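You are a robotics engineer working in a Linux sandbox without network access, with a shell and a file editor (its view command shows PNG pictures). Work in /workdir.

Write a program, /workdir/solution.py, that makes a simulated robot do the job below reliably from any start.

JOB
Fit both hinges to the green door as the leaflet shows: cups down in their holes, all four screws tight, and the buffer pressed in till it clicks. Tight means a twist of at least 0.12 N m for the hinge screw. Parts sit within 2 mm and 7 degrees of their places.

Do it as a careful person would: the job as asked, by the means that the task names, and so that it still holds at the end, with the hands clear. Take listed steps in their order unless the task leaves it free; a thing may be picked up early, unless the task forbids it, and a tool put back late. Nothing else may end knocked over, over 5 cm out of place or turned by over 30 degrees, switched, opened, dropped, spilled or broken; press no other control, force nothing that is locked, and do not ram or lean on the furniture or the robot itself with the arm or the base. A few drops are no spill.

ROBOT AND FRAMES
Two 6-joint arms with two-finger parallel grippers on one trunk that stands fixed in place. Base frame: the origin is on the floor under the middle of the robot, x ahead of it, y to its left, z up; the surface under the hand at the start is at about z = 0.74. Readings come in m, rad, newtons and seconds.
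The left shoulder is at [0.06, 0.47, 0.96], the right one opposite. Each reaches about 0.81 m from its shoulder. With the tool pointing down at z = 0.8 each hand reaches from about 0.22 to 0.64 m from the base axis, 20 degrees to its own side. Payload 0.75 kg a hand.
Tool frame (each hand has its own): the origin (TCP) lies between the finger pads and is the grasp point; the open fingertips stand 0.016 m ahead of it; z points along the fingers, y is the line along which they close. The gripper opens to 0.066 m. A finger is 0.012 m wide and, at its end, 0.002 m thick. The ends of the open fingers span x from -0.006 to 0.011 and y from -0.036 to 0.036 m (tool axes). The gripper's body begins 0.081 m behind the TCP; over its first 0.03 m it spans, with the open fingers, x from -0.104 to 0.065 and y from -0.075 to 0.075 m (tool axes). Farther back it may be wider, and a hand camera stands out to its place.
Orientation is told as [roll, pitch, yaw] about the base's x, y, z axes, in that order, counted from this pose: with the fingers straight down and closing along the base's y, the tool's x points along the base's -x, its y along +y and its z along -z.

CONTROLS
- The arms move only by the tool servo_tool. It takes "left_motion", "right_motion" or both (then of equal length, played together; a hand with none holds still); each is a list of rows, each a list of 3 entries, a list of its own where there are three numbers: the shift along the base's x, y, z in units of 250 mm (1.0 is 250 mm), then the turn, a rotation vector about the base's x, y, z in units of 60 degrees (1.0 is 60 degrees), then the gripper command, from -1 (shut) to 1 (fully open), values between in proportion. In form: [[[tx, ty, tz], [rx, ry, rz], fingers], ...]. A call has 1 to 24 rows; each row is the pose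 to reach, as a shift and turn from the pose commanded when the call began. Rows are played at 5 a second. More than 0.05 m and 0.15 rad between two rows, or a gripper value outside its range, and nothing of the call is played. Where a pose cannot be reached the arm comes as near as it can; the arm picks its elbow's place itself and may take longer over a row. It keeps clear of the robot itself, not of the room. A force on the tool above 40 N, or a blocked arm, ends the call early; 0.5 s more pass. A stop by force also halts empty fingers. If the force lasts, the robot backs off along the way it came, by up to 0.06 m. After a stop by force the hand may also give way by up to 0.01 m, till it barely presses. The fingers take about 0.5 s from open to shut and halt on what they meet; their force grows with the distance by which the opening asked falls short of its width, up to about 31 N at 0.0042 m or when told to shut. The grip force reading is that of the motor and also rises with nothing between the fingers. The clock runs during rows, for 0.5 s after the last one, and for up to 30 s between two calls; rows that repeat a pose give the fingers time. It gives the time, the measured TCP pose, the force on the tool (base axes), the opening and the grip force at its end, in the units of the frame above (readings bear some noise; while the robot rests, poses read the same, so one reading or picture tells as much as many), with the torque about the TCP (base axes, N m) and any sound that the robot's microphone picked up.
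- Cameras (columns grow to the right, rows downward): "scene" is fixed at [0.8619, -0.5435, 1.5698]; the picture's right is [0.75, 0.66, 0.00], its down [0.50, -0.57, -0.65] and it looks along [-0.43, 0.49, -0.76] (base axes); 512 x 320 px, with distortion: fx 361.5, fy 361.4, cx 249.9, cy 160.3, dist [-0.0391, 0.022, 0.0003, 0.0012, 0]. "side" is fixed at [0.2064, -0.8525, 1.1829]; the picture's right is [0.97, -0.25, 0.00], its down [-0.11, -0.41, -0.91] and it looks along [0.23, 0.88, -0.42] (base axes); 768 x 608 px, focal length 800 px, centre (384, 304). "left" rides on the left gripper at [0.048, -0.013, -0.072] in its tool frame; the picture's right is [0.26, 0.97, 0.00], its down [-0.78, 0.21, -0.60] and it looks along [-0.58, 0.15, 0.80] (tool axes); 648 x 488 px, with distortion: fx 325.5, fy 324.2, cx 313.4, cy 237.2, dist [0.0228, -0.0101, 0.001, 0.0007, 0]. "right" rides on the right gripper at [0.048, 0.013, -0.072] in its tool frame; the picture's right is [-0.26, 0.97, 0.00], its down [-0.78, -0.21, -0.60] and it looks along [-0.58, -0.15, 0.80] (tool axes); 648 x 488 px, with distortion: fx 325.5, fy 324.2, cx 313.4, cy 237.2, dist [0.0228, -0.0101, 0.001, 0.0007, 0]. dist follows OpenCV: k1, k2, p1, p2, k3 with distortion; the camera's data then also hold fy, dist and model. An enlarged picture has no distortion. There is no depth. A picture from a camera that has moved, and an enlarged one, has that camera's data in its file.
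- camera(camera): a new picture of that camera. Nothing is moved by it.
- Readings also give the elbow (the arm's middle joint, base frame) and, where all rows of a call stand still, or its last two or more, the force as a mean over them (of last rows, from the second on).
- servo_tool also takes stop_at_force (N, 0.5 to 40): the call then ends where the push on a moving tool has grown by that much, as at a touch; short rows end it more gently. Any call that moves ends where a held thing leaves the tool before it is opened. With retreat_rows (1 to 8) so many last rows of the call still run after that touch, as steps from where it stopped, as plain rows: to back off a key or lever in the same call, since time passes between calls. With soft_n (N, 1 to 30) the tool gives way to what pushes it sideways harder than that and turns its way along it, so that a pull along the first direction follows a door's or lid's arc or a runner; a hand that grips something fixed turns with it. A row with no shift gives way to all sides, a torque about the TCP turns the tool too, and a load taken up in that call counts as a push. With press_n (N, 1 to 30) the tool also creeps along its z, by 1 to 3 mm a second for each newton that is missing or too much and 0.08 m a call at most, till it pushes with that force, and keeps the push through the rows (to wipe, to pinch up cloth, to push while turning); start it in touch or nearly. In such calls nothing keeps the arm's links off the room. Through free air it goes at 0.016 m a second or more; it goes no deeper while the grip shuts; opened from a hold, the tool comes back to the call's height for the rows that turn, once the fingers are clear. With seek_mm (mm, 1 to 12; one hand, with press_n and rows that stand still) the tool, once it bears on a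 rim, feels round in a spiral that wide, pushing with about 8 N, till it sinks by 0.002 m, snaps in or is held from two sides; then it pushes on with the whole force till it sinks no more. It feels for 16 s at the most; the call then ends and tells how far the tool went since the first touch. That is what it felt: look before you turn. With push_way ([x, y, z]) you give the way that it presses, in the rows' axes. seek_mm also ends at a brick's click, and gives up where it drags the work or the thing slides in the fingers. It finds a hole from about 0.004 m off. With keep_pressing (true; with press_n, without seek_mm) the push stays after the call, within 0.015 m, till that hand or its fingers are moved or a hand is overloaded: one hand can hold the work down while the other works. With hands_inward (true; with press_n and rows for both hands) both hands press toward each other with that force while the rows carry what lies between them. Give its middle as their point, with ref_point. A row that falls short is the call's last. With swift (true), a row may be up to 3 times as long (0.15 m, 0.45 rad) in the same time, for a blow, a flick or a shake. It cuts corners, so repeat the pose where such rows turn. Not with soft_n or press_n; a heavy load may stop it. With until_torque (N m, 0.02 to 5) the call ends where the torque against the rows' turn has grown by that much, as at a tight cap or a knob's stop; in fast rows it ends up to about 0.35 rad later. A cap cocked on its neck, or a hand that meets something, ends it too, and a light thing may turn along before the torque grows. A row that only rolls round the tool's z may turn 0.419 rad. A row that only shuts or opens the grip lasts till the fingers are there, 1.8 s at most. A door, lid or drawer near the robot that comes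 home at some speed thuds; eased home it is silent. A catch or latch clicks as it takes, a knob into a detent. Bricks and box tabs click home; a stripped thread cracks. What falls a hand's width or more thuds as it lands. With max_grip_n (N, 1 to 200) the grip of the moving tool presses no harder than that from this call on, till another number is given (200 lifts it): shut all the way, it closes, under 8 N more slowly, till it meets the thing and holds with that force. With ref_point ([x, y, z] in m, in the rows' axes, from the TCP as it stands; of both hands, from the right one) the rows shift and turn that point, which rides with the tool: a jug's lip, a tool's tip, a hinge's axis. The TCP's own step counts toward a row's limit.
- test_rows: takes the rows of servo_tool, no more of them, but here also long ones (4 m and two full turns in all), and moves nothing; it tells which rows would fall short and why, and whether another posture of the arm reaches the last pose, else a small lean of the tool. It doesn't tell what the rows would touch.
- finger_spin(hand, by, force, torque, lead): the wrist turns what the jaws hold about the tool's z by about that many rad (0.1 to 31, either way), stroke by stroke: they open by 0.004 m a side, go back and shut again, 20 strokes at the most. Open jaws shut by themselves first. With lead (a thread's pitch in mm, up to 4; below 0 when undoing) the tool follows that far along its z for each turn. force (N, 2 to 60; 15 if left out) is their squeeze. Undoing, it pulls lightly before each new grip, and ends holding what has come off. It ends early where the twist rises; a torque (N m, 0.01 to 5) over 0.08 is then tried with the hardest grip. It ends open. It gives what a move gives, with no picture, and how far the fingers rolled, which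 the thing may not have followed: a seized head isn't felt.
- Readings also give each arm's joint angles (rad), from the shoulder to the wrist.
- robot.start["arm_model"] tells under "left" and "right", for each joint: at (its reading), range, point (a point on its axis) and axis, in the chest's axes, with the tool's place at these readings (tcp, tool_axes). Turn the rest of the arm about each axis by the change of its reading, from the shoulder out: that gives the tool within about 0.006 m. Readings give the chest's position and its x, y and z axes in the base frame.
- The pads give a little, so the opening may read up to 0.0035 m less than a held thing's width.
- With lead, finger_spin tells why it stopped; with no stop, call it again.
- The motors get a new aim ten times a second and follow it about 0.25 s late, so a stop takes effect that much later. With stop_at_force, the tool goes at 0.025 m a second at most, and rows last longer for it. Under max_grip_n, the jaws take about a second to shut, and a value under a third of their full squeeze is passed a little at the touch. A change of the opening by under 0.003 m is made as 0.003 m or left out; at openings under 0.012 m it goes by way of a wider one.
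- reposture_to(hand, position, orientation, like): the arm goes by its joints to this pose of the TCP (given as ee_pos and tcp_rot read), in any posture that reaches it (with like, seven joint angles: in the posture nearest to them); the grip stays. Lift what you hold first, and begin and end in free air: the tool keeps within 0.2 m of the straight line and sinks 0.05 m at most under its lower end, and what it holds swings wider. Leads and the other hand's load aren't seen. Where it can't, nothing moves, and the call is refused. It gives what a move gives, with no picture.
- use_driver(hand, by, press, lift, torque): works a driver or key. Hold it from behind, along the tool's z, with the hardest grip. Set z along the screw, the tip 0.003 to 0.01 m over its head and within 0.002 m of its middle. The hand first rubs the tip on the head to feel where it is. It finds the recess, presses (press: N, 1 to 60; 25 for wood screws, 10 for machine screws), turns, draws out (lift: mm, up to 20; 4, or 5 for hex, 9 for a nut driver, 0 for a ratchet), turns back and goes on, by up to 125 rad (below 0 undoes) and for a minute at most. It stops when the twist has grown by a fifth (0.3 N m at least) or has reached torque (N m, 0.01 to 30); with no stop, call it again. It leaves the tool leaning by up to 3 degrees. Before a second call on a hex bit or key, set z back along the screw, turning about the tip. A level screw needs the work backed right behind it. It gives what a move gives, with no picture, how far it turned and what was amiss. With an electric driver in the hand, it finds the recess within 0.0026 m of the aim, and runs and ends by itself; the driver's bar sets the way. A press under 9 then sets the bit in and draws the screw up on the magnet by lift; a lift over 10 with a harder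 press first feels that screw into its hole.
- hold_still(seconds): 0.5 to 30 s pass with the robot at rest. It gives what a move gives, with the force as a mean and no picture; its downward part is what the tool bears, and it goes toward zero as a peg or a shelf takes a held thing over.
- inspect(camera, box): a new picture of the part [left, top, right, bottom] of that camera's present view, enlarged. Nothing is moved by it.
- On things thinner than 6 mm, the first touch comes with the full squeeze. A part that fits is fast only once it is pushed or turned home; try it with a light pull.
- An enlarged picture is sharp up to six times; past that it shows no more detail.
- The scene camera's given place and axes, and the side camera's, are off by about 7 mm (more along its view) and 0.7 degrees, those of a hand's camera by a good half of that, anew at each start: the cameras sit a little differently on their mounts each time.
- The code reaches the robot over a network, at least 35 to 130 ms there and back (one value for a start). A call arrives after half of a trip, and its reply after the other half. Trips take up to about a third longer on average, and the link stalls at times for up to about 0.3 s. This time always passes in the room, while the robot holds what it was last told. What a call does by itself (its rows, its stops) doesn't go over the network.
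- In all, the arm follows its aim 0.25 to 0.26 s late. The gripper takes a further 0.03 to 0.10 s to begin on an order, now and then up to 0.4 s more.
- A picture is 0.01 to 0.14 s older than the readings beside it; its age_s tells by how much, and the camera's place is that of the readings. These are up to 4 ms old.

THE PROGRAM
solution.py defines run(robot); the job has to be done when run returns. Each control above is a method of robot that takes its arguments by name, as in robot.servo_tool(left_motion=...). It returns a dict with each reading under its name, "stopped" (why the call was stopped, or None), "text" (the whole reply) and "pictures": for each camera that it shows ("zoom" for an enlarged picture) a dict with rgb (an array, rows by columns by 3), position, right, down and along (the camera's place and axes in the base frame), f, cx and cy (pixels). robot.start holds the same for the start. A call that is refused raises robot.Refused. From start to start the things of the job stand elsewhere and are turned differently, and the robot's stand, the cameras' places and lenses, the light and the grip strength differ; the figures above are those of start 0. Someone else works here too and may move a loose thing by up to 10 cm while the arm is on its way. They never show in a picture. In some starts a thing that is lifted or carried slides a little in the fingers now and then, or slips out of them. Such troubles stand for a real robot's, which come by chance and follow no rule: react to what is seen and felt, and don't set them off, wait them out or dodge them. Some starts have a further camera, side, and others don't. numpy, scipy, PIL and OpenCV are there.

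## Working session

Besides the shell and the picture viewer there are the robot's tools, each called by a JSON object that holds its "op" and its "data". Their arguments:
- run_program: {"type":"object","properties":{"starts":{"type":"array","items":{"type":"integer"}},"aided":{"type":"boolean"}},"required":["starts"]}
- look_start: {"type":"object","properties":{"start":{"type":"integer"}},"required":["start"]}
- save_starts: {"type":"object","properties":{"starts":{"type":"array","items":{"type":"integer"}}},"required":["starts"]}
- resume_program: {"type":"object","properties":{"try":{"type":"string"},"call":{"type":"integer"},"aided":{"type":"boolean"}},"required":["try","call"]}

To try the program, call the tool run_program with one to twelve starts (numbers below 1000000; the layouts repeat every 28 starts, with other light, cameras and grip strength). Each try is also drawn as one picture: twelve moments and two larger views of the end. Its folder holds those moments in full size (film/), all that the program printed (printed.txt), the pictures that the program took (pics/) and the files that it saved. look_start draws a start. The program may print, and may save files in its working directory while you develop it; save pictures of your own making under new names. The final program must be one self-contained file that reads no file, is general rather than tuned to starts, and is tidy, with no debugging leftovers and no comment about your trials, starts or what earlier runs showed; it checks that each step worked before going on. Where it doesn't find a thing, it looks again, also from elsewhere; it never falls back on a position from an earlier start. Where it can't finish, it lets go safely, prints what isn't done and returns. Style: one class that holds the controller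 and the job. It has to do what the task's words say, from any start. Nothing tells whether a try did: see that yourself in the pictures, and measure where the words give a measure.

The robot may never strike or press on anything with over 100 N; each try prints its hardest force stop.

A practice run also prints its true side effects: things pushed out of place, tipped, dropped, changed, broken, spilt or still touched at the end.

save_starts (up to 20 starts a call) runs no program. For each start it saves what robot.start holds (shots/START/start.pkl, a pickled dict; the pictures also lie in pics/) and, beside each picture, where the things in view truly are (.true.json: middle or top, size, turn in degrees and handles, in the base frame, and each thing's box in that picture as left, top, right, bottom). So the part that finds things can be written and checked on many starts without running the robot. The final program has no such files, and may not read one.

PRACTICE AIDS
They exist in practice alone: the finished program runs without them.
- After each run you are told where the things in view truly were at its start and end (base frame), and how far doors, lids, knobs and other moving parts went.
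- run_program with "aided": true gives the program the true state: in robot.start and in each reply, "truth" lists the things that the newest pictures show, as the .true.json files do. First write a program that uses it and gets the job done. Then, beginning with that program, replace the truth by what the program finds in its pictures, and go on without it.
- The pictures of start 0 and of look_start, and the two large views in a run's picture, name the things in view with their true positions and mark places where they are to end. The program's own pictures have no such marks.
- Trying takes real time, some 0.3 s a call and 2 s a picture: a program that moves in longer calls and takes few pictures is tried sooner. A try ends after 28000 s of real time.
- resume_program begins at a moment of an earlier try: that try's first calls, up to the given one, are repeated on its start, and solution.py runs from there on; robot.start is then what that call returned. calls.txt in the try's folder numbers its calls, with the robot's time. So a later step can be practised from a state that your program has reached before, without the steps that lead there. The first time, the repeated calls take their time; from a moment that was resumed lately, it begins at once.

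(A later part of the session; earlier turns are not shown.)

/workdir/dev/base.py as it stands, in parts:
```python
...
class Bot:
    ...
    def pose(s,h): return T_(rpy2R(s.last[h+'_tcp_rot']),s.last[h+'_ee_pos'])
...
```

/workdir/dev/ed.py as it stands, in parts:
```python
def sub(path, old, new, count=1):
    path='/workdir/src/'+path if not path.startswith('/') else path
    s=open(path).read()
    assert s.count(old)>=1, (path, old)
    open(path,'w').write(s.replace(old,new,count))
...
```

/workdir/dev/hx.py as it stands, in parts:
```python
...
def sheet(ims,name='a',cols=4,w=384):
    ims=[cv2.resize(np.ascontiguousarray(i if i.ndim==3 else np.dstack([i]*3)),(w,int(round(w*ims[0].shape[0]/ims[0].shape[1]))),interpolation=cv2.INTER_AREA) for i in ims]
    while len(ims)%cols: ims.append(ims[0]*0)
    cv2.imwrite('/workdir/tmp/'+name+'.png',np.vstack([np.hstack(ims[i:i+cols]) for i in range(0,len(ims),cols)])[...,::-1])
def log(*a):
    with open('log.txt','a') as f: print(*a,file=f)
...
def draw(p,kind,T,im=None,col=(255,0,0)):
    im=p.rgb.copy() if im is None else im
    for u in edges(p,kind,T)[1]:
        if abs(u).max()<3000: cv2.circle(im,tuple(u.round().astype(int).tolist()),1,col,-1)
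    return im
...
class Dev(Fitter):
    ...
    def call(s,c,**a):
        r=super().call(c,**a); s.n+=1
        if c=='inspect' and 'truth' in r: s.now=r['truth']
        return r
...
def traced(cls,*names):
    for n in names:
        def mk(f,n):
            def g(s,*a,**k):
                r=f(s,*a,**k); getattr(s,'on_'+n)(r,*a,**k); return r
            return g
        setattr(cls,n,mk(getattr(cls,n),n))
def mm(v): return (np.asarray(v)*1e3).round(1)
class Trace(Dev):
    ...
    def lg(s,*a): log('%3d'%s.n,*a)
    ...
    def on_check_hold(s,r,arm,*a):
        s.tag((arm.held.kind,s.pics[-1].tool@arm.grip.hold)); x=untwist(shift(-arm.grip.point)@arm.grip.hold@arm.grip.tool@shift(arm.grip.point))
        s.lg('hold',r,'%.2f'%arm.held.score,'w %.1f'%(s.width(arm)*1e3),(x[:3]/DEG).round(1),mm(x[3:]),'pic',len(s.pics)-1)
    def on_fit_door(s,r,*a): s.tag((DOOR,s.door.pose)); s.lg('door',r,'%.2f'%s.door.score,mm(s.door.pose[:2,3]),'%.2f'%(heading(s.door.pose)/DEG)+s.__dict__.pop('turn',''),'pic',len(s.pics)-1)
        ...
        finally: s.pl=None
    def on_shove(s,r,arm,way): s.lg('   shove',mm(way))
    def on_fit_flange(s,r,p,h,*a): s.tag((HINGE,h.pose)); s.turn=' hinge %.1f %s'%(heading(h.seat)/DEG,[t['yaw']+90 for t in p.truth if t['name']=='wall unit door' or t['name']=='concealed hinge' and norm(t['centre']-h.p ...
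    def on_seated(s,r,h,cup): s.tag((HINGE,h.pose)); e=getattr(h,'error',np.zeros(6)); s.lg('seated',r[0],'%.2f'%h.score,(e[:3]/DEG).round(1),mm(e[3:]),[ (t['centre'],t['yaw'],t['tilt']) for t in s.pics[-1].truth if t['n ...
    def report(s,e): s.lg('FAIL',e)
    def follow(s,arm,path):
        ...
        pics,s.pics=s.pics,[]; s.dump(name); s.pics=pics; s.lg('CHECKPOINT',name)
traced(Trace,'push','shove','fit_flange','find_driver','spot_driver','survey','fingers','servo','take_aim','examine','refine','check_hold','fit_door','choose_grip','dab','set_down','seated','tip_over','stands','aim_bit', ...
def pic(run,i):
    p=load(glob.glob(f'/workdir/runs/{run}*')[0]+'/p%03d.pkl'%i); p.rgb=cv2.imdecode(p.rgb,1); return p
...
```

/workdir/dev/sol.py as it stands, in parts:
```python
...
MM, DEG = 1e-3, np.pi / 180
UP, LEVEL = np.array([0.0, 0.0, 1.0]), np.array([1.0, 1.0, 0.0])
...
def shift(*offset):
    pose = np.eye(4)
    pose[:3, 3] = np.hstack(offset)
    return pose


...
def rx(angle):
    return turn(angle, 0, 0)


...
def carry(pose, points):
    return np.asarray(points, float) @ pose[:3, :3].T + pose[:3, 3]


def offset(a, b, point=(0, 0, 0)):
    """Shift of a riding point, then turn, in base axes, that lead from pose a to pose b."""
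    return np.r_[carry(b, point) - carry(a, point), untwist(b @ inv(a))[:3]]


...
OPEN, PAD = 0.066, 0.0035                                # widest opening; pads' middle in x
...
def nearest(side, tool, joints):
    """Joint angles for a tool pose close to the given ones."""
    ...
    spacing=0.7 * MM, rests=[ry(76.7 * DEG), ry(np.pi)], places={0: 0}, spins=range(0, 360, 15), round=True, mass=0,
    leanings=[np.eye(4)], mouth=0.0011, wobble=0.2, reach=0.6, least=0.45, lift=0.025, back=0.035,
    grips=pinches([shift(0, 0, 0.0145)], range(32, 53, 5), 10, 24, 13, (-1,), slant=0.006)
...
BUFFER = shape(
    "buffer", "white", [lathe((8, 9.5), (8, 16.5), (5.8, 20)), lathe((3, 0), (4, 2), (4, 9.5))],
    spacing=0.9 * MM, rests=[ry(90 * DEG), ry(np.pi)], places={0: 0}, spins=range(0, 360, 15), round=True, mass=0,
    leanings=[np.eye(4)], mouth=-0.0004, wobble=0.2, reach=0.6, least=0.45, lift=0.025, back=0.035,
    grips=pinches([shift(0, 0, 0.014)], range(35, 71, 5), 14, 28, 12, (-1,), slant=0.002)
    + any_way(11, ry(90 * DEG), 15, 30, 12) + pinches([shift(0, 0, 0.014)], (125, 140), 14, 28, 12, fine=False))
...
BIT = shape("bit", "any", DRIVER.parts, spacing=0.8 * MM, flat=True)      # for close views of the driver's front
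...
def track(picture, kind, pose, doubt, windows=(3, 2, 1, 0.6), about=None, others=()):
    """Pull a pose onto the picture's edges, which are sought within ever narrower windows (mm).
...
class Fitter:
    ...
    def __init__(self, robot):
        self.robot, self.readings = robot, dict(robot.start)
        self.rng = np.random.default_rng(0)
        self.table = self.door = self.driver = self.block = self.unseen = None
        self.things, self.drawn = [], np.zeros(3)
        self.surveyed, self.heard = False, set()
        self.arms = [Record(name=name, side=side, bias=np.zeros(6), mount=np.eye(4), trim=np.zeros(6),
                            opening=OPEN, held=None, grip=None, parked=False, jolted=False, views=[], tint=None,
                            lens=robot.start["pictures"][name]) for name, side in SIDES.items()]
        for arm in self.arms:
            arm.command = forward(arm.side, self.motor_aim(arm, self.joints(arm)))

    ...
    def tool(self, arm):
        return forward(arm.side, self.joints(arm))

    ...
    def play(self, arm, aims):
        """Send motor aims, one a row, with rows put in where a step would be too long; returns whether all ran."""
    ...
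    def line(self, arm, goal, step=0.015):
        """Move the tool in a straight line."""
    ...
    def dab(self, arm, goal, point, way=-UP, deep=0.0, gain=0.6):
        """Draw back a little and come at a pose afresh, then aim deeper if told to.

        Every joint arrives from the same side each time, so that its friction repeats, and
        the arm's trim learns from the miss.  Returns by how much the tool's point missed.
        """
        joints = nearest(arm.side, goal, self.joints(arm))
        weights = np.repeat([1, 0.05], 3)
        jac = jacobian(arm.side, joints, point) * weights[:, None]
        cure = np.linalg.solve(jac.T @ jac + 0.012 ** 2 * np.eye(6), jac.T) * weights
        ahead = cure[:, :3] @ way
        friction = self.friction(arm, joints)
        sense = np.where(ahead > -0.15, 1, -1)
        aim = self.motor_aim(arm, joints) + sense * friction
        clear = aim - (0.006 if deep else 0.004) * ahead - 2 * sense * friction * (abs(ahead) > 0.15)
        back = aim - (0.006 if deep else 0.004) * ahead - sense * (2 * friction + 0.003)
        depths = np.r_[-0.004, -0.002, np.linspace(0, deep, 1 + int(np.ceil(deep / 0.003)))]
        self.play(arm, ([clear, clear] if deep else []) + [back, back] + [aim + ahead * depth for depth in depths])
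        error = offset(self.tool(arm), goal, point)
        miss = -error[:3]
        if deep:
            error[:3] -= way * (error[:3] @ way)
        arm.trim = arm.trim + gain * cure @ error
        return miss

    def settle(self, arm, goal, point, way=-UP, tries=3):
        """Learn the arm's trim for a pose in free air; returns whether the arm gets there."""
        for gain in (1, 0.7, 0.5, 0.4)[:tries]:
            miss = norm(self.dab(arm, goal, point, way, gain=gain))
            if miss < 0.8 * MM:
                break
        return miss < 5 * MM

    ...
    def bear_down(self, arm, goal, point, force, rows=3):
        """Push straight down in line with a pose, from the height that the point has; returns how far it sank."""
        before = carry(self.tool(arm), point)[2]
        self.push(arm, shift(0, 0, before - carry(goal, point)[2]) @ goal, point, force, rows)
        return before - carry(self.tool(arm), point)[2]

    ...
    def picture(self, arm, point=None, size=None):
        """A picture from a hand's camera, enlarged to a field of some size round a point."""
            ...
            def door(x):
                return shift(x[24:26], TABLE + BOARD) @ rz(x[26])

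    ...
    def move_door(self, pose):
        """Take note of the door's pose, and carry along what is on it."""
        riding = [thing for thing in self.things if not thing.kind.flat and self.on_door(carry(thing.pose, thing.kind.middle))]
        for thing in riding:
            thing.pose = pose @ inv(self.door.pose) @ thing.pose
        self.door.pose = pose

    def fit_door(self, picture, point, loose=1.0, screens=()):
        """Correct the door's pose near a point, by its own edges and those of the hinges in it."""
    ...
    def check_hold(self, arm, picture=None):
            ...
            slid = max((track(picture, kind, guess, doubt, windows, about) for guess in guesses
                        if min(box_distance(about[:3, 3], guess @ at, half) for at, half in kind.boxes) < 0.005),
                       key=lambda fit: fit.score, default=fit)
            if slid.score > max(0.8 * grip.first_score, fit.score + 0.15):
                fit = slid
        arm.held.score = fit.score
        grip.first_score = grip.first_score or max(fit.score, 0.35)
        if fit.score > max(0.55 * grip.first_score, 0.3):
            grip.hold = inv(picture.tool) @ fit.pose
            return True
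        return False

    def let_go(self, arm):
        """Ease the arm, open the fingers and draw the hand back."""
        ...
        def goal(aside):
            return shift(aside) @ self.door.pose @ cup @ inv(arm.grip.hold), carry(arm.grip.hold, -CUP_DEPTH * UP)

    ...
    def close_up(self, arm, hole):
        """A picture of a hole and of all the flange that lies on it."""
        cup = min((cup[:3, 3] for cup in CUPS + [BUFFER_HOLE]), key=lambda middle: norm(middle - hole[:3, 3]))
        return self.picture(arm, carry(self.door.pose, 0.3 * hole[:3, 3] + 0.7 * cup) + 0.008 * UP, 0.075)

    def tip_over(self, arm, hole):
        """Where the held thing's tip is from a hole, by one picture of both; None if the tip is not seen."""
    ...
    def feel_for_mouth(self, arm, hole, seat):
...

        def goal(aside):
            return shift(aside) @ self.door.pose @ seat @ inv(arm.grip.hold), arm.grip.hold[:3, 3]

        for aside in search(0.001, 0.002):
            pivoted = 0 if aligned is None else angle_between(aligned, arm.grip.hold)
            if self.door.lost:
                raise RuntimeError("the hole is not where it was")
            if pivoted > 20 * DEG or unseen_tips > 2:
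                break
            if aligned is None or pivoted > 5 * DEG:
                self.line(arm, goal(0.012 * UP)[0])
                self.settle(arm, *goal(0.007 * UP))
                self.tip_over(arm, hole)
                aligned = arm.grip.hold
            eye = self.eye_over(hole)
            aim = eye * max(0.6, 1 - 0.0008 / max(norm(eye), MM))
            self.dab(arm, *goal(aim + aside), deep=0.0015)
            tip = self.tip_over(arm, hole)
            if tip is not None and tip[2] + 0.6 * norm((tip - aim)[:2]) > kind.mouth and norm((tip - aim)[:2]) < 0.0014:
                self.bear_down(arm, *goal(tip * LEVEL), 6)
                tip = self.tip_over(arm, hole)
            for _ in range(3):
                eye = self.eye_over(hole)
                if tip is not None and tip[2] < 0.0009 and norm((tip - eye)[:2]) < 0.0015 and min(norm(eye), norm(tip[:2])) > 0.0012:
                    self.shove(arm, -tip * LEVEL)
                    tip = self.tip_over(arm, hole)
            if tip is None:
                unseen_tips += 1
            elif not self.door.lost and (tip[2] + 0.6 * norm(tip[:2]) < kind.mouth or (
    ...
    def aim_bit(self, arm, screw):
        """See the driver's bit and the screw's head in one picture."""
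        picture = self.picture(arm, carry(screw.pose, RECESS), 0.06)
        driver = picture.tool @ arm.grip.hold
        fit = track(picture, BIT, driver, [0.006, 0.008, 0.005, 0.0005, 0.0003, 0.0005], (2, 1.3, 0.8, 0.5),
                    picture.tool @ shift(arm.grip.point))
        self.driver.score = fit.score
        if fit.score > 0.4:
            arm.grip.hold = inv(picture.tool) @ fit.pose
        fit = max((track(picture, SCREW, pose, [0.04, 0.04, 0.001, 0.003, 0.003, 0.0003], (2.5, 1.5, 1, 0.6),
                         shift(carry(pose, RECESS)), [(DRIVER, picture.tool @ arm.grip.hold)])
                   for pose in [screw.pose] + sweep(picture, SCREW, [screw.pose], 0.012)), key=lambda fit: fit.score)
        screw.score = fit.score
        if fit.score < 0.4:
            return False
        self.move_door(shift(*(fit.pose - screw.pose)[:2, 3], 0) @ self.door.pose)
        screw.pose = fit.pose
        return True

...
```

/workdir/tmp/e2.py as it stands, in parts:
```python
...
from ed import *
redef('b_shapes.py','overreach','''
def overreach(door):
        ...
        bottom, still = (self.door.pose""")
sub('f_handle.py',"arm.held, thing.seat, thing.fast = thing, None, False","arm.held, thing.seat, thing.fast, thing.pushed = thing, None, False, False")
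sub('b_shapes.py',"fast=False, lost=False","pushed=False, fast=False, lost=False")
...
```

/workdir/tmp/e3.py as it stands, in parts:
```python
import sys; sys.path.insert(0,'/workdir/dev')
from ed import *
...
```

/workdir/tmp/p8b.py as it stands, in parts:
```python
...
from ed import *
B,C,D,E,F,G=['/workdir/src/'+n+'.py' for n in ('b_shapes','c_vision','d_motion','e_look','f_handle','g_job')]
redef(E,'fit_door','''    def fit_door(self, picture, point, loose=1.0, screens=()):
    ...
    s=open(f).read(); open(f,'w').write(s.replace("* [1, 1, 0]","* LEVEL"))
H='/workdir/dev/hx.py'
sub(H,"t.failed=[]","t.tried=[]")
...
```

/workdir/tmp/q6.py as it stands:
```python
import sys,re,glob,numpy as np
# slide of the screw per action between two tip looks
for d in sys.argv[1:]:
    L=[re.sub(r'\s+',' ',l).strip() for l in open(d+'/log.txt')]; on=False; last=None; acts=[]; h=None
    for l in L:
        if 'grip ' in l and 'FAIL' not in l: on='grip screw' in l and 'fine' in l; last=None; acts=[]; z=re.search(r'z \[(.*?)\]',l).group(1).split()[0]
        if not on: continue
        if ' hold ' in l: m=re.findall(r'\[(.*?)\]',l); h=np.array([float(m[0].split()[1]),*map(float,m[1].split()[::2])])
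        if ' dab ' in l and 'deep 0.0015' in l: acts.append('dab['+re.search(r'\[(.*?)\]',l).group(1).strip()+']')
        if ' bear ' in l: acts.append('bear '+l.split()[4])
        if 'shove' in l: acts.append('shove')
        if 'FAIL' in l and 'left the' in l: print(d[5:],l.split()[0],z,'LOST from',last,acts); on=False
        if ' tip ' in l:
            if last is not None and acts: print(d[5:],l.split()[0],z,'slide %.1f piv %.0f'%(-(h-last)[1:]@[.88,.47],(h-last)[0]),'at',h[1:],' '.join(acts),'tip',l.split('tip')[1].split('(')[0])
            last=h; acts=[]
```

View /workdir/tmp/a.png

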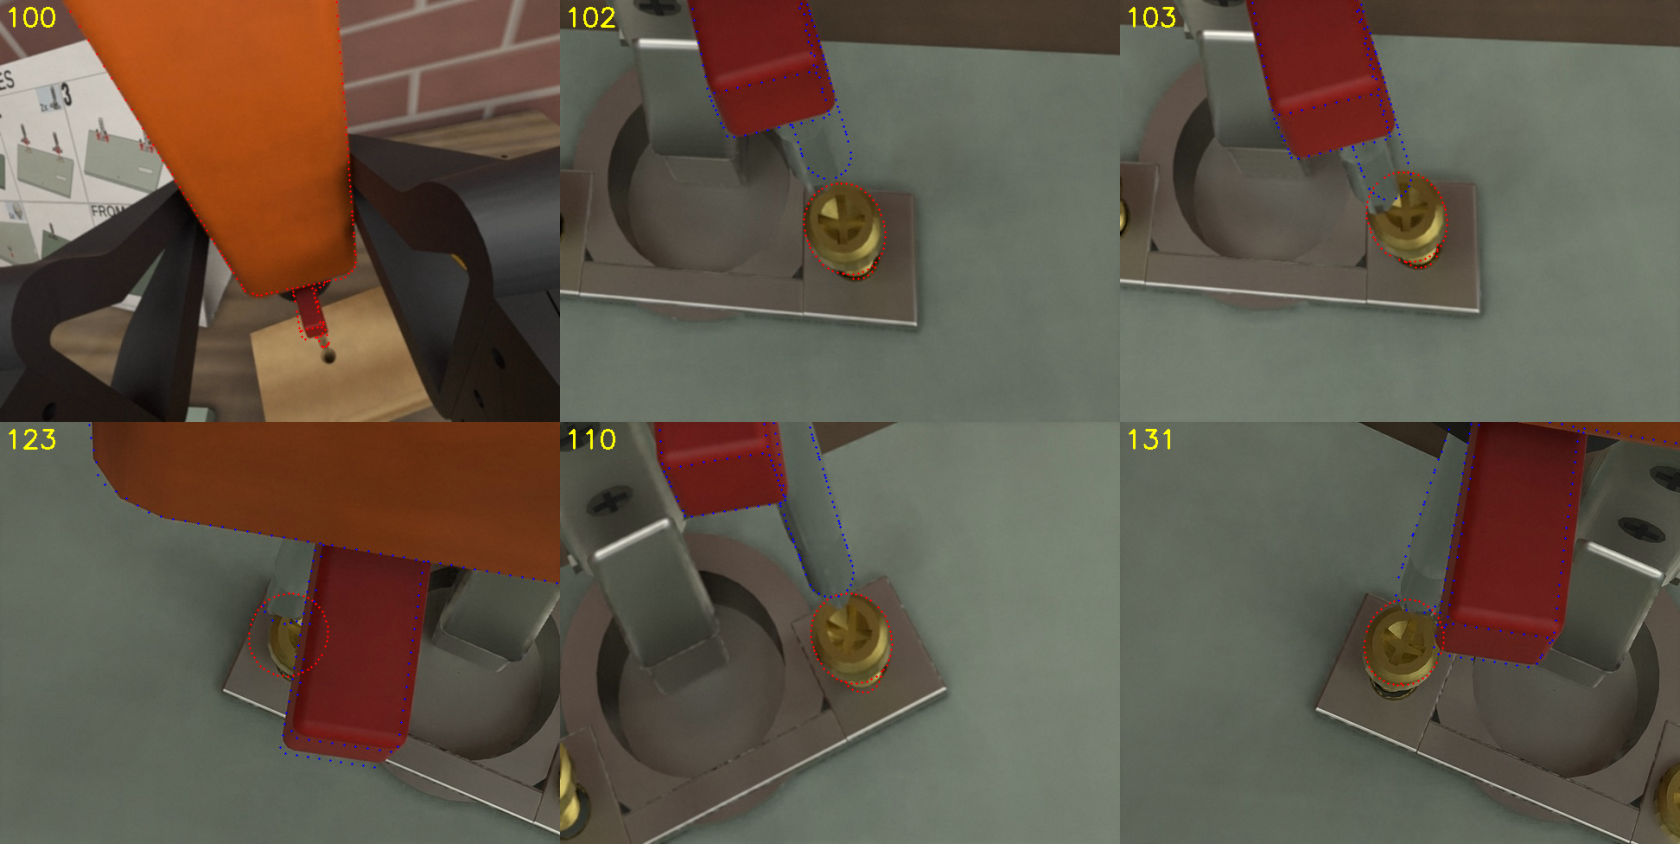

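```bash
cd /workdir; cat > tmp/t3.py <<'E'
import sys,re,glob; sys.path.insert(0,'dev')
from hx import *
ims=[]
for run in ['050_start33','050_start35','046_start4','046_start12','046_start31']:
    L=open(glob.glob('runs/'+run+'*')[0]+'/log.txt').read()
    for i in [int(x) for x in re.findall(r' aim .* pic (\d+)',L)][:12]:
        p=pic(run,i); T=[T for n,T in p.over if n=='bit'][0]; about=p.tool@shift(PAD,0,.006)
        out=[]
        for a in (0,1.2,-1.2,2.4,-2.4):
            g=about@rx(a*DEG)@inv(about)@T
            f=track(p,BIT,g,[0.006,0.008,0.005,0.0005,0.0003,0.0005],(2,1.3,0.8,0.5),about)
            out.append(f)
        b=max(out,key=lambda f:f.score)
        print(run,i,' '.join('%.2f/%.1f'%(f.score,norm((f.pose-T)[:3,3])*1e3) for f in out))
        if i in(102,103) and '33' in run: ims.append(draw(p,BIT,b.pose))
sheet(ims,cols=2,w=560)
E
python3 tmp/t3.py
```

```text
050_start33 102 0.51/0.0 0.48/0.6 0.45/0.2 0.36/1.2 0.43/0.3
050_start33 103 0.59/0.1 0.57/0.5 0.57/0.2 0.56/1.5 0.52/0.2
050_start33 110 0.73/0.1 0.54/0.2 0.37/0.6 0.54/0.3 0.44/0.7
050_start33 111 0.70/0.3 0.72/0.3 0.55/0.3 0.43/0.4 0.50/0.4
050_start33 113 0.80/0.0 0.72/0.2 0.67/0.3 0.63/0.3 0.33/0.4
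050_start33 114 0.70/0.1 0.71/0.3 0.69/0.2 0.72/0.4 0.47/0.3
050_start33 116 0.77/0.1 0.70/0.4 0.82/0.3 0.62/0.5 0.44/0.7
050_start33 117 0.80/0.1 0.78/0.4 0.72/0.1 0.74/0.4 0.54/0.4
050_start33 123 0.83/0.4 0.69/1.4 0.64/1.6 0.59/2.4 0.52/3.1
050_start33 131 0.76/0.1 0.67/0.2 0.65/0.9 0.50/1.6 0.49/2.4
050_start33 132 0.81/0.1 0.61/0.5 0.70/0.9 0.47/1.5 0.47/2.5
050_start35 79 0.89/0.2 0.87/0.3 0.80/0.2 0.73/0.3 0.49/0.3
050_start35 80 0.92/0.1 0.87/0.4 0.89/0.1 0.76/0.5 0.60/0.3
050_start35 82 0.83/0.1 0.82/0.3 0.79/0.3 0.68/0.4 0.40/0.6
050_start35 83 0.85/0.0 0.82/0.4 0.83/0.1 0.50/0.9 0.54/0.5
050_start35 89 0.59/0.1 0.58/0.1 0.72/0.3 0.53/0.1 0.49/0.1
050_start35 90 0.61/0.0 0.58/0.1 0.69/0.3 0.57/0.1 0.56/0.1
050_start35 92 0.77/0.1 0.83/0.0 0.57/0.2 0.81/0.2 0.60/0.1
050_start35 93 0.72/0.1 0.73/0.1 0.66/0.4 0.67/0.2 0.51/0.2
046_start4 91 0.79/0.0 0.56/0.1 0.74/0.2 0.52/0.3 0.46/0.5
046_start4 92 0.70/0.0 0.56/0.3 0.59/0.4 0.50/0.3 0.56/0.5
046_start4 94 0.81/0.1 0.82/0.3 0.76/0.2 0.75/0.3 0.50/0.5
046_start4 95 0.82/0.1 0.81/0.4 0.68/0.2 0.73/0.4 0.56/0.3
046_start4 97 0.72/0.0 0.69/0.5 0.48/0.3 0.52/0.6 0.52/0.6
046_start4 98 0.84/0.3 0.67/0.5 0.65/0.3 0.71/0.5 0.58/0.4
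046_start4 104 0.88/0.2 0.57/1.3 0.77/1.3 0.51/2.5 0.64/2.7
046_start4 105 0.90/0.1 0.66/1.3 0.81/1.3 0.52/2.5 0.55/3.0
046_start12 89 0.74/0.1 0.75/0.3 0.70/0.3 0.52/0.5 0.53/0.4
046_start12 90 0.81/0.1 0.77/0.3 0.79/0.1 0.64/0.4 0.41/0.3
046_start12 92 0.79/0.1 0.82/0.2 0.82/0.3 0.65/0.3 0.44/0.4
046_start12 93 0.85/0.3 0.81/0.4 0.72/0.1 0.78/0.5 0.51/0.3
046_start12 99 0.82/0.3 0.65/1.3 0.89/1.3 0.65/2.5 0.58/3.2
046_start12 100 0.94/0.2 0.75/1.3 0.90/1.3 0.56/2.5 0.67/2.9
046_start12 102 0.76/0.2 0.63/1.3 0.85/1.3 0.57/2.6 0.71/2.8
046_start12 103 0.89/0.3 0.73/1.3 0.87/1.3 0.56/2.6 0.72/2.7
046_start31 97 0.55/0.3 0.61/0.3 0.47/0.4 0.65/0.4 0.49/0.6
046_start31 118 0.83/0.0 0.63/0.3 0.47/0.4 0.64/0.5 0.52/0.5
046_start31 119 0.75/0.1 0.66/0.3 0.73/0.3 0.58/0.4 0.48/0.4
046_start31 126 0.84/0.1 0.59/0.4 0.75/0.4 0.50/0.6 0.53/0.6
046_start31 127 0.78/0.1 0.76/0.3 0.81/0.2 0.59/0.4 0.57/0.4
046_start31 129 0.82/0.2 0.79/0.3 0.78/0.4 0.69/0.3 0.52/0.5
046_start31 130 0.83/0.1 0.78/0.3 0.72/0.2 0.79/0.5 0.50/0.3
046_start31 136 0.71/0.2 0.67/0.1 0.79/0.4 0.67/0.2 0.70/0.3
046_start31 137 0.77/0.2 0.71/0.2 0.78/0.3 0.69/0.1 0.71/0.3
046_start31 139 0.75/0.1 0.71/0.0 0.72/0.3 0.72/0.2 0.68/0.3
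046_start31 140 0.80/0.3 0.69/0.2 0.86/0.4 0.74/0.1 0.74/0.5
```

View /workdir/tmp/a.png

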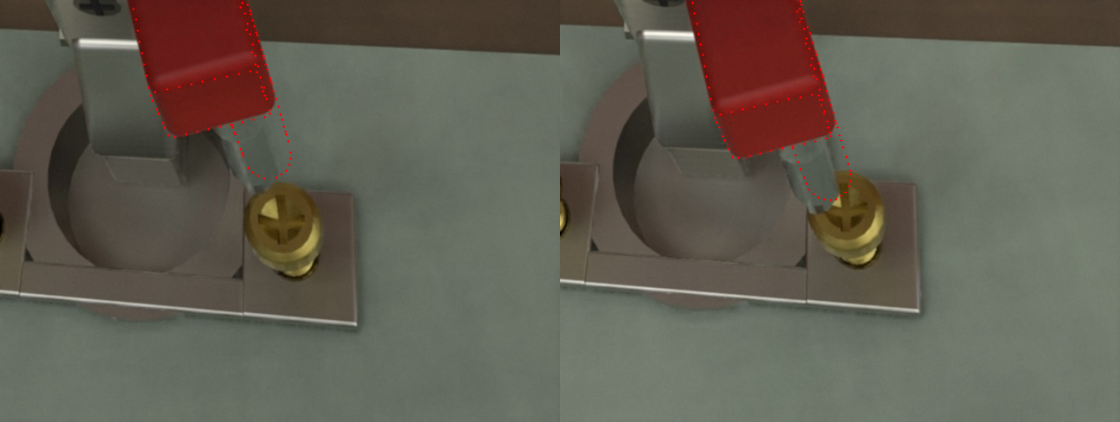

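```bash
cd /workdir
cat > /tmp/e1.py <<'E'
import sys; sys.path.insert(0,'/workdir/dev')
from ed import *
sub('d_motion',"""        error = offset(self.tool(arm), goal, point)
        miss = -error[:3]""","""        arm.stroke = aim + ahead * deep, ahead
        error = offset(self.tool(arm), goal, point)
        miss = -error[:3]""")
sub('d_motion',"""    def settle(self""","""    def press_on(self, arm, depth):
        \"\"\"Go on from the end of the last dab, every joint in the sense that it had.\"\"\"
        aim, ahead = arm.stroke
        self.play(arm, [aim + ahead * depth * part for part in (0.5, 1, 1)])

    def feel_level(self, arm, goal, point):
        \"\"\"Dab the point at a bare place of known height, and correct the arm's calibration by where it stops.\"\"\"
        height = self.dab(arm, goal, point, deep=0.004)[2]
        if abs(height) < 0.003:
            joints = self.joints(arm)
            arm.bias = arm.bias + nearest(arm.side, shift(0, 0, -height) @ self.tool(arm), joints) - joints

    def settle(self""")
sub('d_motion',"opening=OPEN, held=None, grip=None,","opening=OPEN, held=None, grip=None, stroke=None,")
sub('f_handle',"""            grip.hold = inv(picture.tool) @ fit.pose
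            return True""","""            grip.hold = inv(picture.tool) @ fit.pose
            slid = carry(grip.hold @ grip.tool, grip.point) - grip.point
            if kind.name == "screw" and slid @ [0.88, 0, 0.47] < -0.0023:     # its head is near the pads' edge
                grip.fine = False
            return True""")
sub('b_shapes',"mouth=0.0011,","mouth=0.0011, sink=0.001,")
sub('b_shapes',"mouth=-0.0004,","mouth=-0.0008, sink=0.003,")
sub('g_job',"""            if pivoted > 20 * DEG or unseen_tips > 2:
                break
            if aligned is None or pivoted > 5 * DEG:
                self.line(arm, goal(0.012 * UP)[0])
                self.settle(arm, *goal(0.007 * UP))
                self.tip_over(arm, hole)
                aligned = arm.grip.hold
""","""            if aligned is None or 5 * DEG < pivoted < 20 * DEG:
                self.line(arm, goal(0.012 * UP)[0])
                self.settle(arm, *goal(0.007 * UP))
                if kind is BUFFER:                        # the camera sees its hole too flatly to tell near from high
                    self.feel_level(arm, *goal(0.009 * self.tool(arm)[:3, 1] * LEVEL))
                    self.dab(arm, *goal(0.007 * UP))
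                    self.fit_door(self.close_up(arm, hole), carry(self.door.pose, hole[:3, 3]), 2.0)
                self.tip_over(arm, hole)
                aligned = arm.grip.hold
            if pivoted > 20 * DEG or unseen_tips > 2 or not arm.grip.fine:
                break
""")
sub('g_job',"""deep=0.0015)
            tip = self.tip_over(arm, hole)
            if tip is not None and tip[2] + 0.6 * norm((tip - aim)[:2]) > kind.mouth and norm((tip - aim)[:2]) < 0.0014:
                self.bear_down(arm, *goal(tip * LEVEL), 6)
""","""deep=kind.sink)
            tip = self.tip_over(arm, hole)
            if tip is not None and arm.grip.fine and kind.mouth - tip[2] < 0.6 * norm((tip - aim)[:2]) < 0.0009:
                self.press_on(arm, max(0.0015, tip[2] - 0.0005))
""")
sub('g_job',"""        if fit.score < 0.4:
            return False
        self.move_door(shift(*(fit""","""        if fit.score < 0.4:                               # the driver's bar may hide the head, but not the hinge
            return self.fit_door(picture, screw.pose[:3, 3])
        self.move_door(shift(*(fit""")
E
cat dev/ed.py; python3 /tmp/e1.py; cat build.sh; cat dev/exp_whole.py
```

```text
def sub(path, old, new, count=1):
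    path='/workdir/src/'+path if not path.startswith('/') else path
    s=open(path).read()
    assert s.count(old)>=1, (path, old)
    open(path,'w').write(s.replace(old,new,count))
def redef(path, name, new):
    "replace a method or function (by name) with new text"
    import re
    path=path if path.startswith('/') else '/workdir/src/'+path; L=open(path).read().split('\n')
    i=next(k for k,l in enumerate(L) if re.match(r'\s*def '+name+r'\(',l)); ind=len(L[i])-len(L[i].lstrip())
    j=i+1
    while j<len(L) and (not L[j].strip() or len(L[j])-len(L[j].lstrip())>ind): j+=1
    while not L[j-1].strip(): j-=1
    open(path,'w').write('\n'.join(L[:i]+(new.strip('\n').split('\n') if new.strip() else [])+L[j+(not new.strip()):]))
#!/bin/bash
cd /workdir; cat src/[a-z]_*.py > dev/sol.py
from hx import *
def run(robot):
    sol.TRIES=4; sol.STEPS=50; F=Trace(robot)
    try: F.run()
    except Exception: log(traceback.format_exc()[-1200:])
    log('END',[s[0] for s in F.pending()],F.n,'calls','real %.0f'%(time.time()-F.t0),F.readings['t']); F.flush(); F.dump()Traceback (most recent call last):
  File "/tmp/e1.py", line 3, in <module>
    sub('d_motion',"""        error = offset(self.tool(arm), goal, point)
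    ~~~^^^^^^^^^^^^^^^^^^^^^^^^^^^^^^^^^^^^^^^^^^^^^^^^^^^^^^^^^^^^^^^^^^
            miss = -error[:3]""","""        arm.stroke = aim + ahead * deep, ahead
            ^^^^^^^^^^^^^^^^^^^^^^^^^^^^^^^^^^^^^^^^^^^^^^^^^^^^^^^^^^^^^^^^^^^^^^
            error = offset(self.tool(arm), goal, point)
            ^^^^^^^^^^^^^^^^^^^^^^^^^^^^^^^^^^^^^^^^^^^
            miss = -error[:3]""")
            ^^^^^^^^^^^^^^^^^^^^^
  File "/workdir/dev/ed.py", line 3, in sub
    s=open(path).read()
      ~~~~^^^^^^
FileNotFoundError: [Errno 2] No such file or directory: '/workdir/src/d_motion'
```

```bash
cd /workdir; sed -i "s|    path='/workdir/src/'+path if not path.startswith('/') else path|    path='/workdir/src/'+path.removesuffix('.py')+'.py' if not path.startswith('/') else path|; s|path if path.startswith('/') else '/workdir/src/'+path;|path if path.startswith('/') else '/workdir/src/'+path.removesuffix('.py')+'.py';|" dev/ed.py; sed -i 's/kind.name == "screw" and slid/kind is SCREW and slid/' /tmp/e1.py; python3 /tmp/e1.py; python3 - <<'E'
import sys; sys.path.insert(0,'/workdir/dev')
from ed import *
sub('/workdir/dev/hx.py',"    def on_shove(","    def on_press_on(s,r,arm,d): s.lg('   press_on %.1f'%(d*1e3))\n    def on_feel_level(s,r,arm,*a): s.lg('   level',mm(arm.bias))\n    def on_shove(")
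sub('/workdir/dev/hx.py',"traced(Trace,'push',","traced(Trace,'press_on','feel_level','push',")
sub('/workdir/dev/hx.py',"    def report(s,e): s.lg('FAIL',e)","    def report(s,e): s.lg('FAIL',e,'|',s.why if 'left the' in str(e) else '')")
sub('/workdir/dev/hx.py',"r=super().call(c,**a); s.n+=1","r=super().call(c,**a); s.n+=1; s.why=(r.get('stopped'),r.get('left_width'),r.get('right_width'))")
sub('/workdir/dev/hx.py',"mm(x[3:]),'pic',len(s.pics)-1)","mm(x[3:]),'' if arm.grip.fine else 'ROUGH','pic',len(s.pics)-1)")
E
./build.sh; python3 -c "
import sys; sys.path.insert(0,'dev'); import hx"; cat dev/sumlog.sh
```

```text
#!/bin/bash
# compact summary of runs: step -> calls, failures
for d in "$@"; do echo "== $d"; grep 'STEP\|FAIL\|END\|Error' $d/log.txt | sed -e 's/ real=.*//' -e 's/STEP //' -e 's/ [a-z_]* t=[0-9]*$//' -e 's/; the commanded.*//' -e 's/see whether a \(.*\) is in its hole/see \1/' | tr -s ' ' | cut -c1-150 | tr '\n' '|'; echo; done
```

{"op": "run_program", "data": {"starts": [38,39,41,42], "aided": true}}

```text
start 38: the program ran to its end; ended at 1015 s after 502 calls; force stops 0; side effects: none; picture: runs/051_start38/film.png
truly, at the start (base frame, m): concealed hinge middle [0.634, 0.4, 0.783], turned -157.0 degrees; concealed hinge middle [0.451, 0.332, 0.786], turned 4.0 degrees; hinge screw middle [0.342, -0.129, 0.744], turned 168.0 degrees; hinge screw middle [0.322, -0.281, 0.744], turned 125.0 degrees; hinge screw middle [0.36, -0.315, 0.744], turned -168.0 degrees; hinge screw middle [0.422, -0.262, 0.744], turned 104.0 degrees; door buffer middle [0.388, -0.134, 0.748], turned 157.0 degrees; electric cross screwdriver middle [0.54, -0.197, 0.899], turned -97.0 degrees; way bar (green end pushed in: it drives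 in; red: o middle [0.535, -0.197, 0.848], slid to 0.005 (shut -0.005, open 0.005); cross screwdriver middle [0.531, -0.281, 0.841], turned -97.0 degrees; screw block middle [0.395, -0.2, 0.749], turned -90.0 degrees; electric cross screwdriver shaft middle [0.541, -0.197, 0.795], turned to -0.0 degrees (shut 0.0, open 360.0); tool block middle [0.536, -0.24, 0.775], turned -97.0 degrees; wall unit door middle [0.455, 0.1, 0.749], turned -90.0 degrees
truly, at the end (base frame, m): concealed hinge middle [0.565, 0.217, 0.789], turned -89.0 degrees; concealed hinge middle [0.566, -0.013, 0.789], turned -99.0 degrees; hinge screw middle [0.553, 0.193, 0.766], turned -161.0 degrees; hinge screw middle [0.553, 0.241, 0.766], turned 94.0 degrees; hinge screw middle [0.551, -0.035, 0.766], turned -119.0 degrees; hinge screw middle [0.422, -0.262, 0.744], turned 104.0 degrees; door buffer middle [0.388, -0.134, 0.748], turned 157.0 degrees; hinge block middle [0.465, 0.41, 0.749], turned -90.0 degrees; cross screwdriver middle [0.531, -0.281, 0.841], turned -97.0 degrees; electric cross screwdriver middle [0.54, -0.197, 0.899], turned -97.0 degrees; screw block middle [0.395, -0.2, 0.749], turned -90.0 degrees; way bar (green end pushed in: it drives in; red: o middle [0.535, -0.197, 0.848], slid to 0.005 (shut -0.005, open 0.005)
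truly, parts that move: way bar (green end pushed in: it drives in; red: o slides from -5 (shut) to 5 (open) mm: 5 at the start, 5 to 5 on the way, 5 at the end; electric cross screwdriver shaft turns from 0 (shut) to 360 (open) degrees: -0 at the start, -0 to -0 on the way, -0 at the end
not done: set screw 1
not done: set screw 2
not done: tighten screw 1
not done: tighten screw 2
not done: tighten screw 3
not done: tighten screw 4
not done: set the buffer
not done: press the buffer in

start 39: the program ran to its end; ended at 1424 s after 731 calls; force stops 0; side effects: none; picture: runs/051_start39/film.png
truly, at the start (base frame, m): concealed hinge middle [0.38, 0.458, 0.762], turned 98.0 degrees; concealed hinge middle [0.679, 0.295, 0.783], turned 138.0 degrees; hinge screw middle [0.379, -0.405, 0.744], turned -116.0 degrees; hinge screw middle [0.347, -0.276, 0.744], turned 87.0 degrees; hinge screw middle [0.351, -0.228, 0.744], turned 63.0 degrees; hinge screw middle [0.38, -0.221, 0.744], turned 114.0 degrees; door buffer middle [0.449, -0.37, 0.748], turned 59.0 degrees; cross screwdriver middle [0.615, -0.392, 0.841], turned -121.0 degrees; wall unit door middle [0.505, 0.0, 0.749], turned -90.0 degrees; screw block middle [0.445, -0.3, 0.749], turned -90.0 degrees; electric cross screwdriver middle [0.657, -0.319, 0.899], turned -121.0 degrees; way bar (green end pushed in: it drives in; red: o middle [0.653, -0.317, 0.848], slid to 0.005 (shut -0.005, open 0.005); tool block middle [0.636, -0.356, 0.775], turned -121.0 degrees; electric cross screwdriver shaft middle [0.657, -0.32, 0.795], turned to -0.0 degrees (shut 0.0, open 360.0); hinge block middle [0.504, 0.351, 0.749], turned -95.0 degrees
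truly, at the end (base frame, m): concealed hinge middle [0.619, 0.112, 0.789], turned -92.0 degrees; concealed hinge middle [0.617, -0.118, 0.789], turned -90.0 degrees; hinge screw middle [0.605, -0.094, 0.755], turned -16.0 degrees; hinge screw middle [0.604, -0.142, 0.755], turned 108.0 degrees; hinge screw middle [0.606, 0.136, 0.755], turned 0.0 degrees; hinge screw middle [0.606, 0.088, 0.755], turned 58.0 degrees; door buffer middle [0.402, -0.001, 0.758], turned -90.0 degrees; screw block middle [0.445, -0.3, 0.749], turned -90.0 degrees; hinge block middle [0.504, 0.351, 0.749], turned -95.0 degrees; cross screwdriver middle [0.614, -0.393, 0.841], turned -120.0 degrees
truly, parts that move: way bar (green end pushed in: it drives in; red: o slides from -5 (shut) to 5 (open) mm: 5 at the start, 5 to 5 on the way, 5 at the end; electric cross screwdriver shaft turns from 0 (shut) to 360 (open) degrees: -0 at the start, -12082.2 to 0.5 on the way, -12082.2 at the end

start 41: the program ran to its end; ended at 899 s after 402 calls; force stops 0; side effects: none; picture: runs/051_start41/film.png
truly, at the start (base frame, m): concealed hinge middle [0.628, 0.43, 0.783], turned 177.0 degrees; concealed hinge middle [0.382, 0.347, 0.763], turned 64.0 degrees; hinge screw middle [0.587, -0.363, 0.744], turned -77.0 degrees; hinge screw middle [0.344, -0.066, 0.744], turned 97.0 degrees; hinge screw middle [0.324, -0.154, 0.744], turned -135.0 degrees; hinge screw middle [0.562, -0.257, 0.744], turned -42.0 degrees; door buffer middle [0.516, -0.365, 0.748], turned 103.0 degrees; screw block middle [0.445, -0.3, 0.749], turned -90.0 degrees; wall unit door middle [0.505, 0.0, 0.749], turned -90.0 degrees
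truly, at the end (base frame, m): concealed hinge middle [0.608, 0.123, 0.789], turned -94.0 degrees; concealed hinge middle [0.615, -0.107, 0.789], turned -88.0 degrees; hinge screw middle [0.587, -0.363, 0.744], turned -77.0 degrees; hinge screw middle [0.657, 0.069, 0.744], turned -120.0 degrees; hinge screw middle [0.324, -0.154, 0.744], turned -135.0 degrees; hinge screw middle [0.407, 0.158, 0.762], turned 175.0 degrees; door buffer middle [0.516, -0.365, 0.748], turned 103.0 degrees; screw block middle [0.445, -0.3, 0.749], turned -90.0 degrees
truly, parts that move: way bar (green end pushed in: it drives in; red: o slides from -5 (shut) to 5 (open) mm: 5 at the start, 5 to 5 on the way, 5 at the end; electric cross screwdriver shaft turns from 0 (shut) to 360 (open) degrees: -0 at the start, -0 to -0 on the way, -0 at the end
not done: set screw 3
not done: set screw 4
not done: set screw 1
not done: set screw 2
not done: tighten screw 1
not done: tighten screw 2
not done: tighten screw 3
not done: tighten screw 4
not done: set the buffer
not done: press the buffer in

start 42: the program ran to its end; ended at 1190 s after 556 calls; force stops 0; side effects: none; picture: runs/051_start42/film.png
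truly, at the start (base frame, m): concealed hinge middle [0.707, 0.359, 0.783], turned 108.0 degrees; concealed hinge middle [0.389, 0.484, 0.783], turned -155.0 degrees; hinge screw middle [0.352, 0.126, 0.744], turned 47.0 degrees; hinge screw middle [0.335, -0.057, 0.744], turned 162.0 degrees; hinge screw middle [0.334, -0.03, 0.744], turned -127.0 degrees; hinge screw middle [0.517, -0.33, 0.744], turned -124.0 degrees; door buffer middle [0.559, -0.234, 0.748], turned -170.0 degrees; wall unit door middle [0.505, 0.05, 0.749], turned -90.0 degrees; hinge block middle [0.515, 0.36, 0.749], turned -90.0 degrees; screw block middle [0.445, -0.25, 0.749], turned -90.0 degrees; electric cross screwdriver middle [0.636, -0.243, 0.899], turned -80.0 degrees
truly, at the end (base frame, m): concealed hinge middle [0.619, -0.063, 0.789], turned -89.0 degrees; concealed hinge middle [0.617, 0.167, 0.789], turned -88.0 degrees; hinge screw middle [0.604, 0.143, 0.755], turned 71.0 degrees; hinge screw middle [0.606, -0.039, 0.755], turned 114.0 degrees; hinge screw middle [0.604, 0.191, 0.755], turned 30.0 degrees; hinge screw middle [0.607, -0.087, 0.755], turned 98.0 degrees; door buffer middle [0.402, 0.05, 0.758], turned -143.0 degrees; screw block middle [0.445, -0.25, 0.749], turned -90.0 degrees; hinge block middle [0.515, 0.36, 0.749], turned -90.0 degrees
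truly, parts that move: way bar (green end pushed in: it drives in; red: o slides from -5 (shut) to 5 (open) mm: 5 at the start, 5 to 5 on the way, 5 at the end; electric cross screwdriver shaft turns from 0 (shut) to 360 (open) degrees: -0 at the start, -7836.1 to -0 on the way, -7836 at the end
```

```bash
cd /workdir; dev/sumlog.sh runs/051*; python3 tmp/q6.py runs/051* | cut -c5-130
```

```text
== runs/051_start38
 0 find the parts and the tools| 72 fit hinge 1|172 FAIL the cup does not find its hole | |173 fit hinge 1|242 FAIL the cup does not find its hole | |243 fit hinge 1|277 fit hinge 2|310 set screw 3|394 set screw 4|394 FAIL no grip brings the screw to its place | |395 set screw 4|451 set screw 1|480 see screw|486 set screw 1|489 FAIL no grip brings the screw to its place | |490 set screw 1|492 FAIL no grip brings the screw to its place | |493 set screw 1|495 FAIL no grip brings the screw to its place | |496 set screw 1|498 FAIL no grip brings the screw to its place | |499 set screw 1|499 set screw 1|END ['set screw 1', 'set screw 2', 'tighten screw 1', 'tighten screw 2', 'tighten screw 3', 'tighten screw 4', 'set the buffer', 'press the buffer in'|
== runs/051_start39
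 0 find the parts and the tools| 70 fit hinge 1|127 fit hinge 2|187 set screw 3|240 set screw 4|319 set screw 1|386 set screw 2|455 FAIL the screw does not find its hole | |456 set screw 2|494 tighten screw 1|524 tighten screw 2|543 tighten screw 3|561 FAIL the screw has not gone down | |562 see screw|576 tighten screw 3|603 tighten screw 4|645 put the driver back|678 set the buffer|713 press the buffer in|727 |727 |END [] 731 calls real 1543 1424.1|
== runs/051_start41
 0 find the parts and the tools| 79 fit hinge 1|151 fit hinge 2|198 set screw 3|248 FAIL the screw left the fingers | ('stopped in row 24 (left hand): the held thing left the tool|249 set screw 3|285 FAIL the screw left the fingers | ('stopped in row 1 (left hand): the held thing left the tool|286 see screw|293 set screw 3|329 FAIL no grip brings the screw to its place | |330 set screw 3|399 FAIL the screw does not find its hole | |400 set screw 3|402 set screw 3|END ['set screw 3', 'set screw 4', 'set screw 1', 'set screw 2', 'tighten screw 1', 'tighten screw 2', 'tighten screw 3', 'tighten screw 4', 'set the |
== runs/051_start42
 0 find the parts and the tools| 80 fit hinge 1|132 fit hinge 2|167 set screw 3|213 set screw 4|267 set screw 1|315 set screw 2|340 tighten screw 1|371 tighten screw 2|389 tighten screw 3|431 tighten screw 4|450 put the driver back|488 set the buffer|539 press the buffer in|554 |556 |END [] 556 calls real 1187 1190.2|
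start39 478 0.67 slide -0.1 piv 0 at [-0.9  3.1] shove tip  [-0.7 -0. 1.7] 
start39 482 0.67 slide -0.0 piv 1 at [-1.   3.3] shove tip  [-1.7 0.3 1.7] 
start39 486 0.67 slide 0.0 piv -0 at [-1.2  3.5] shove tip  [-0.5 -0.7 1.6] 
start39 490 0.67 slide -0.0 piv 1 at [-1.2  3.7] shove tip  [ 0. 0.2 -1.1] 
start41 248 0.73 LOST from None []
start41 285 0.73 LOST from [-5.6 -1.8  1.3] []
```

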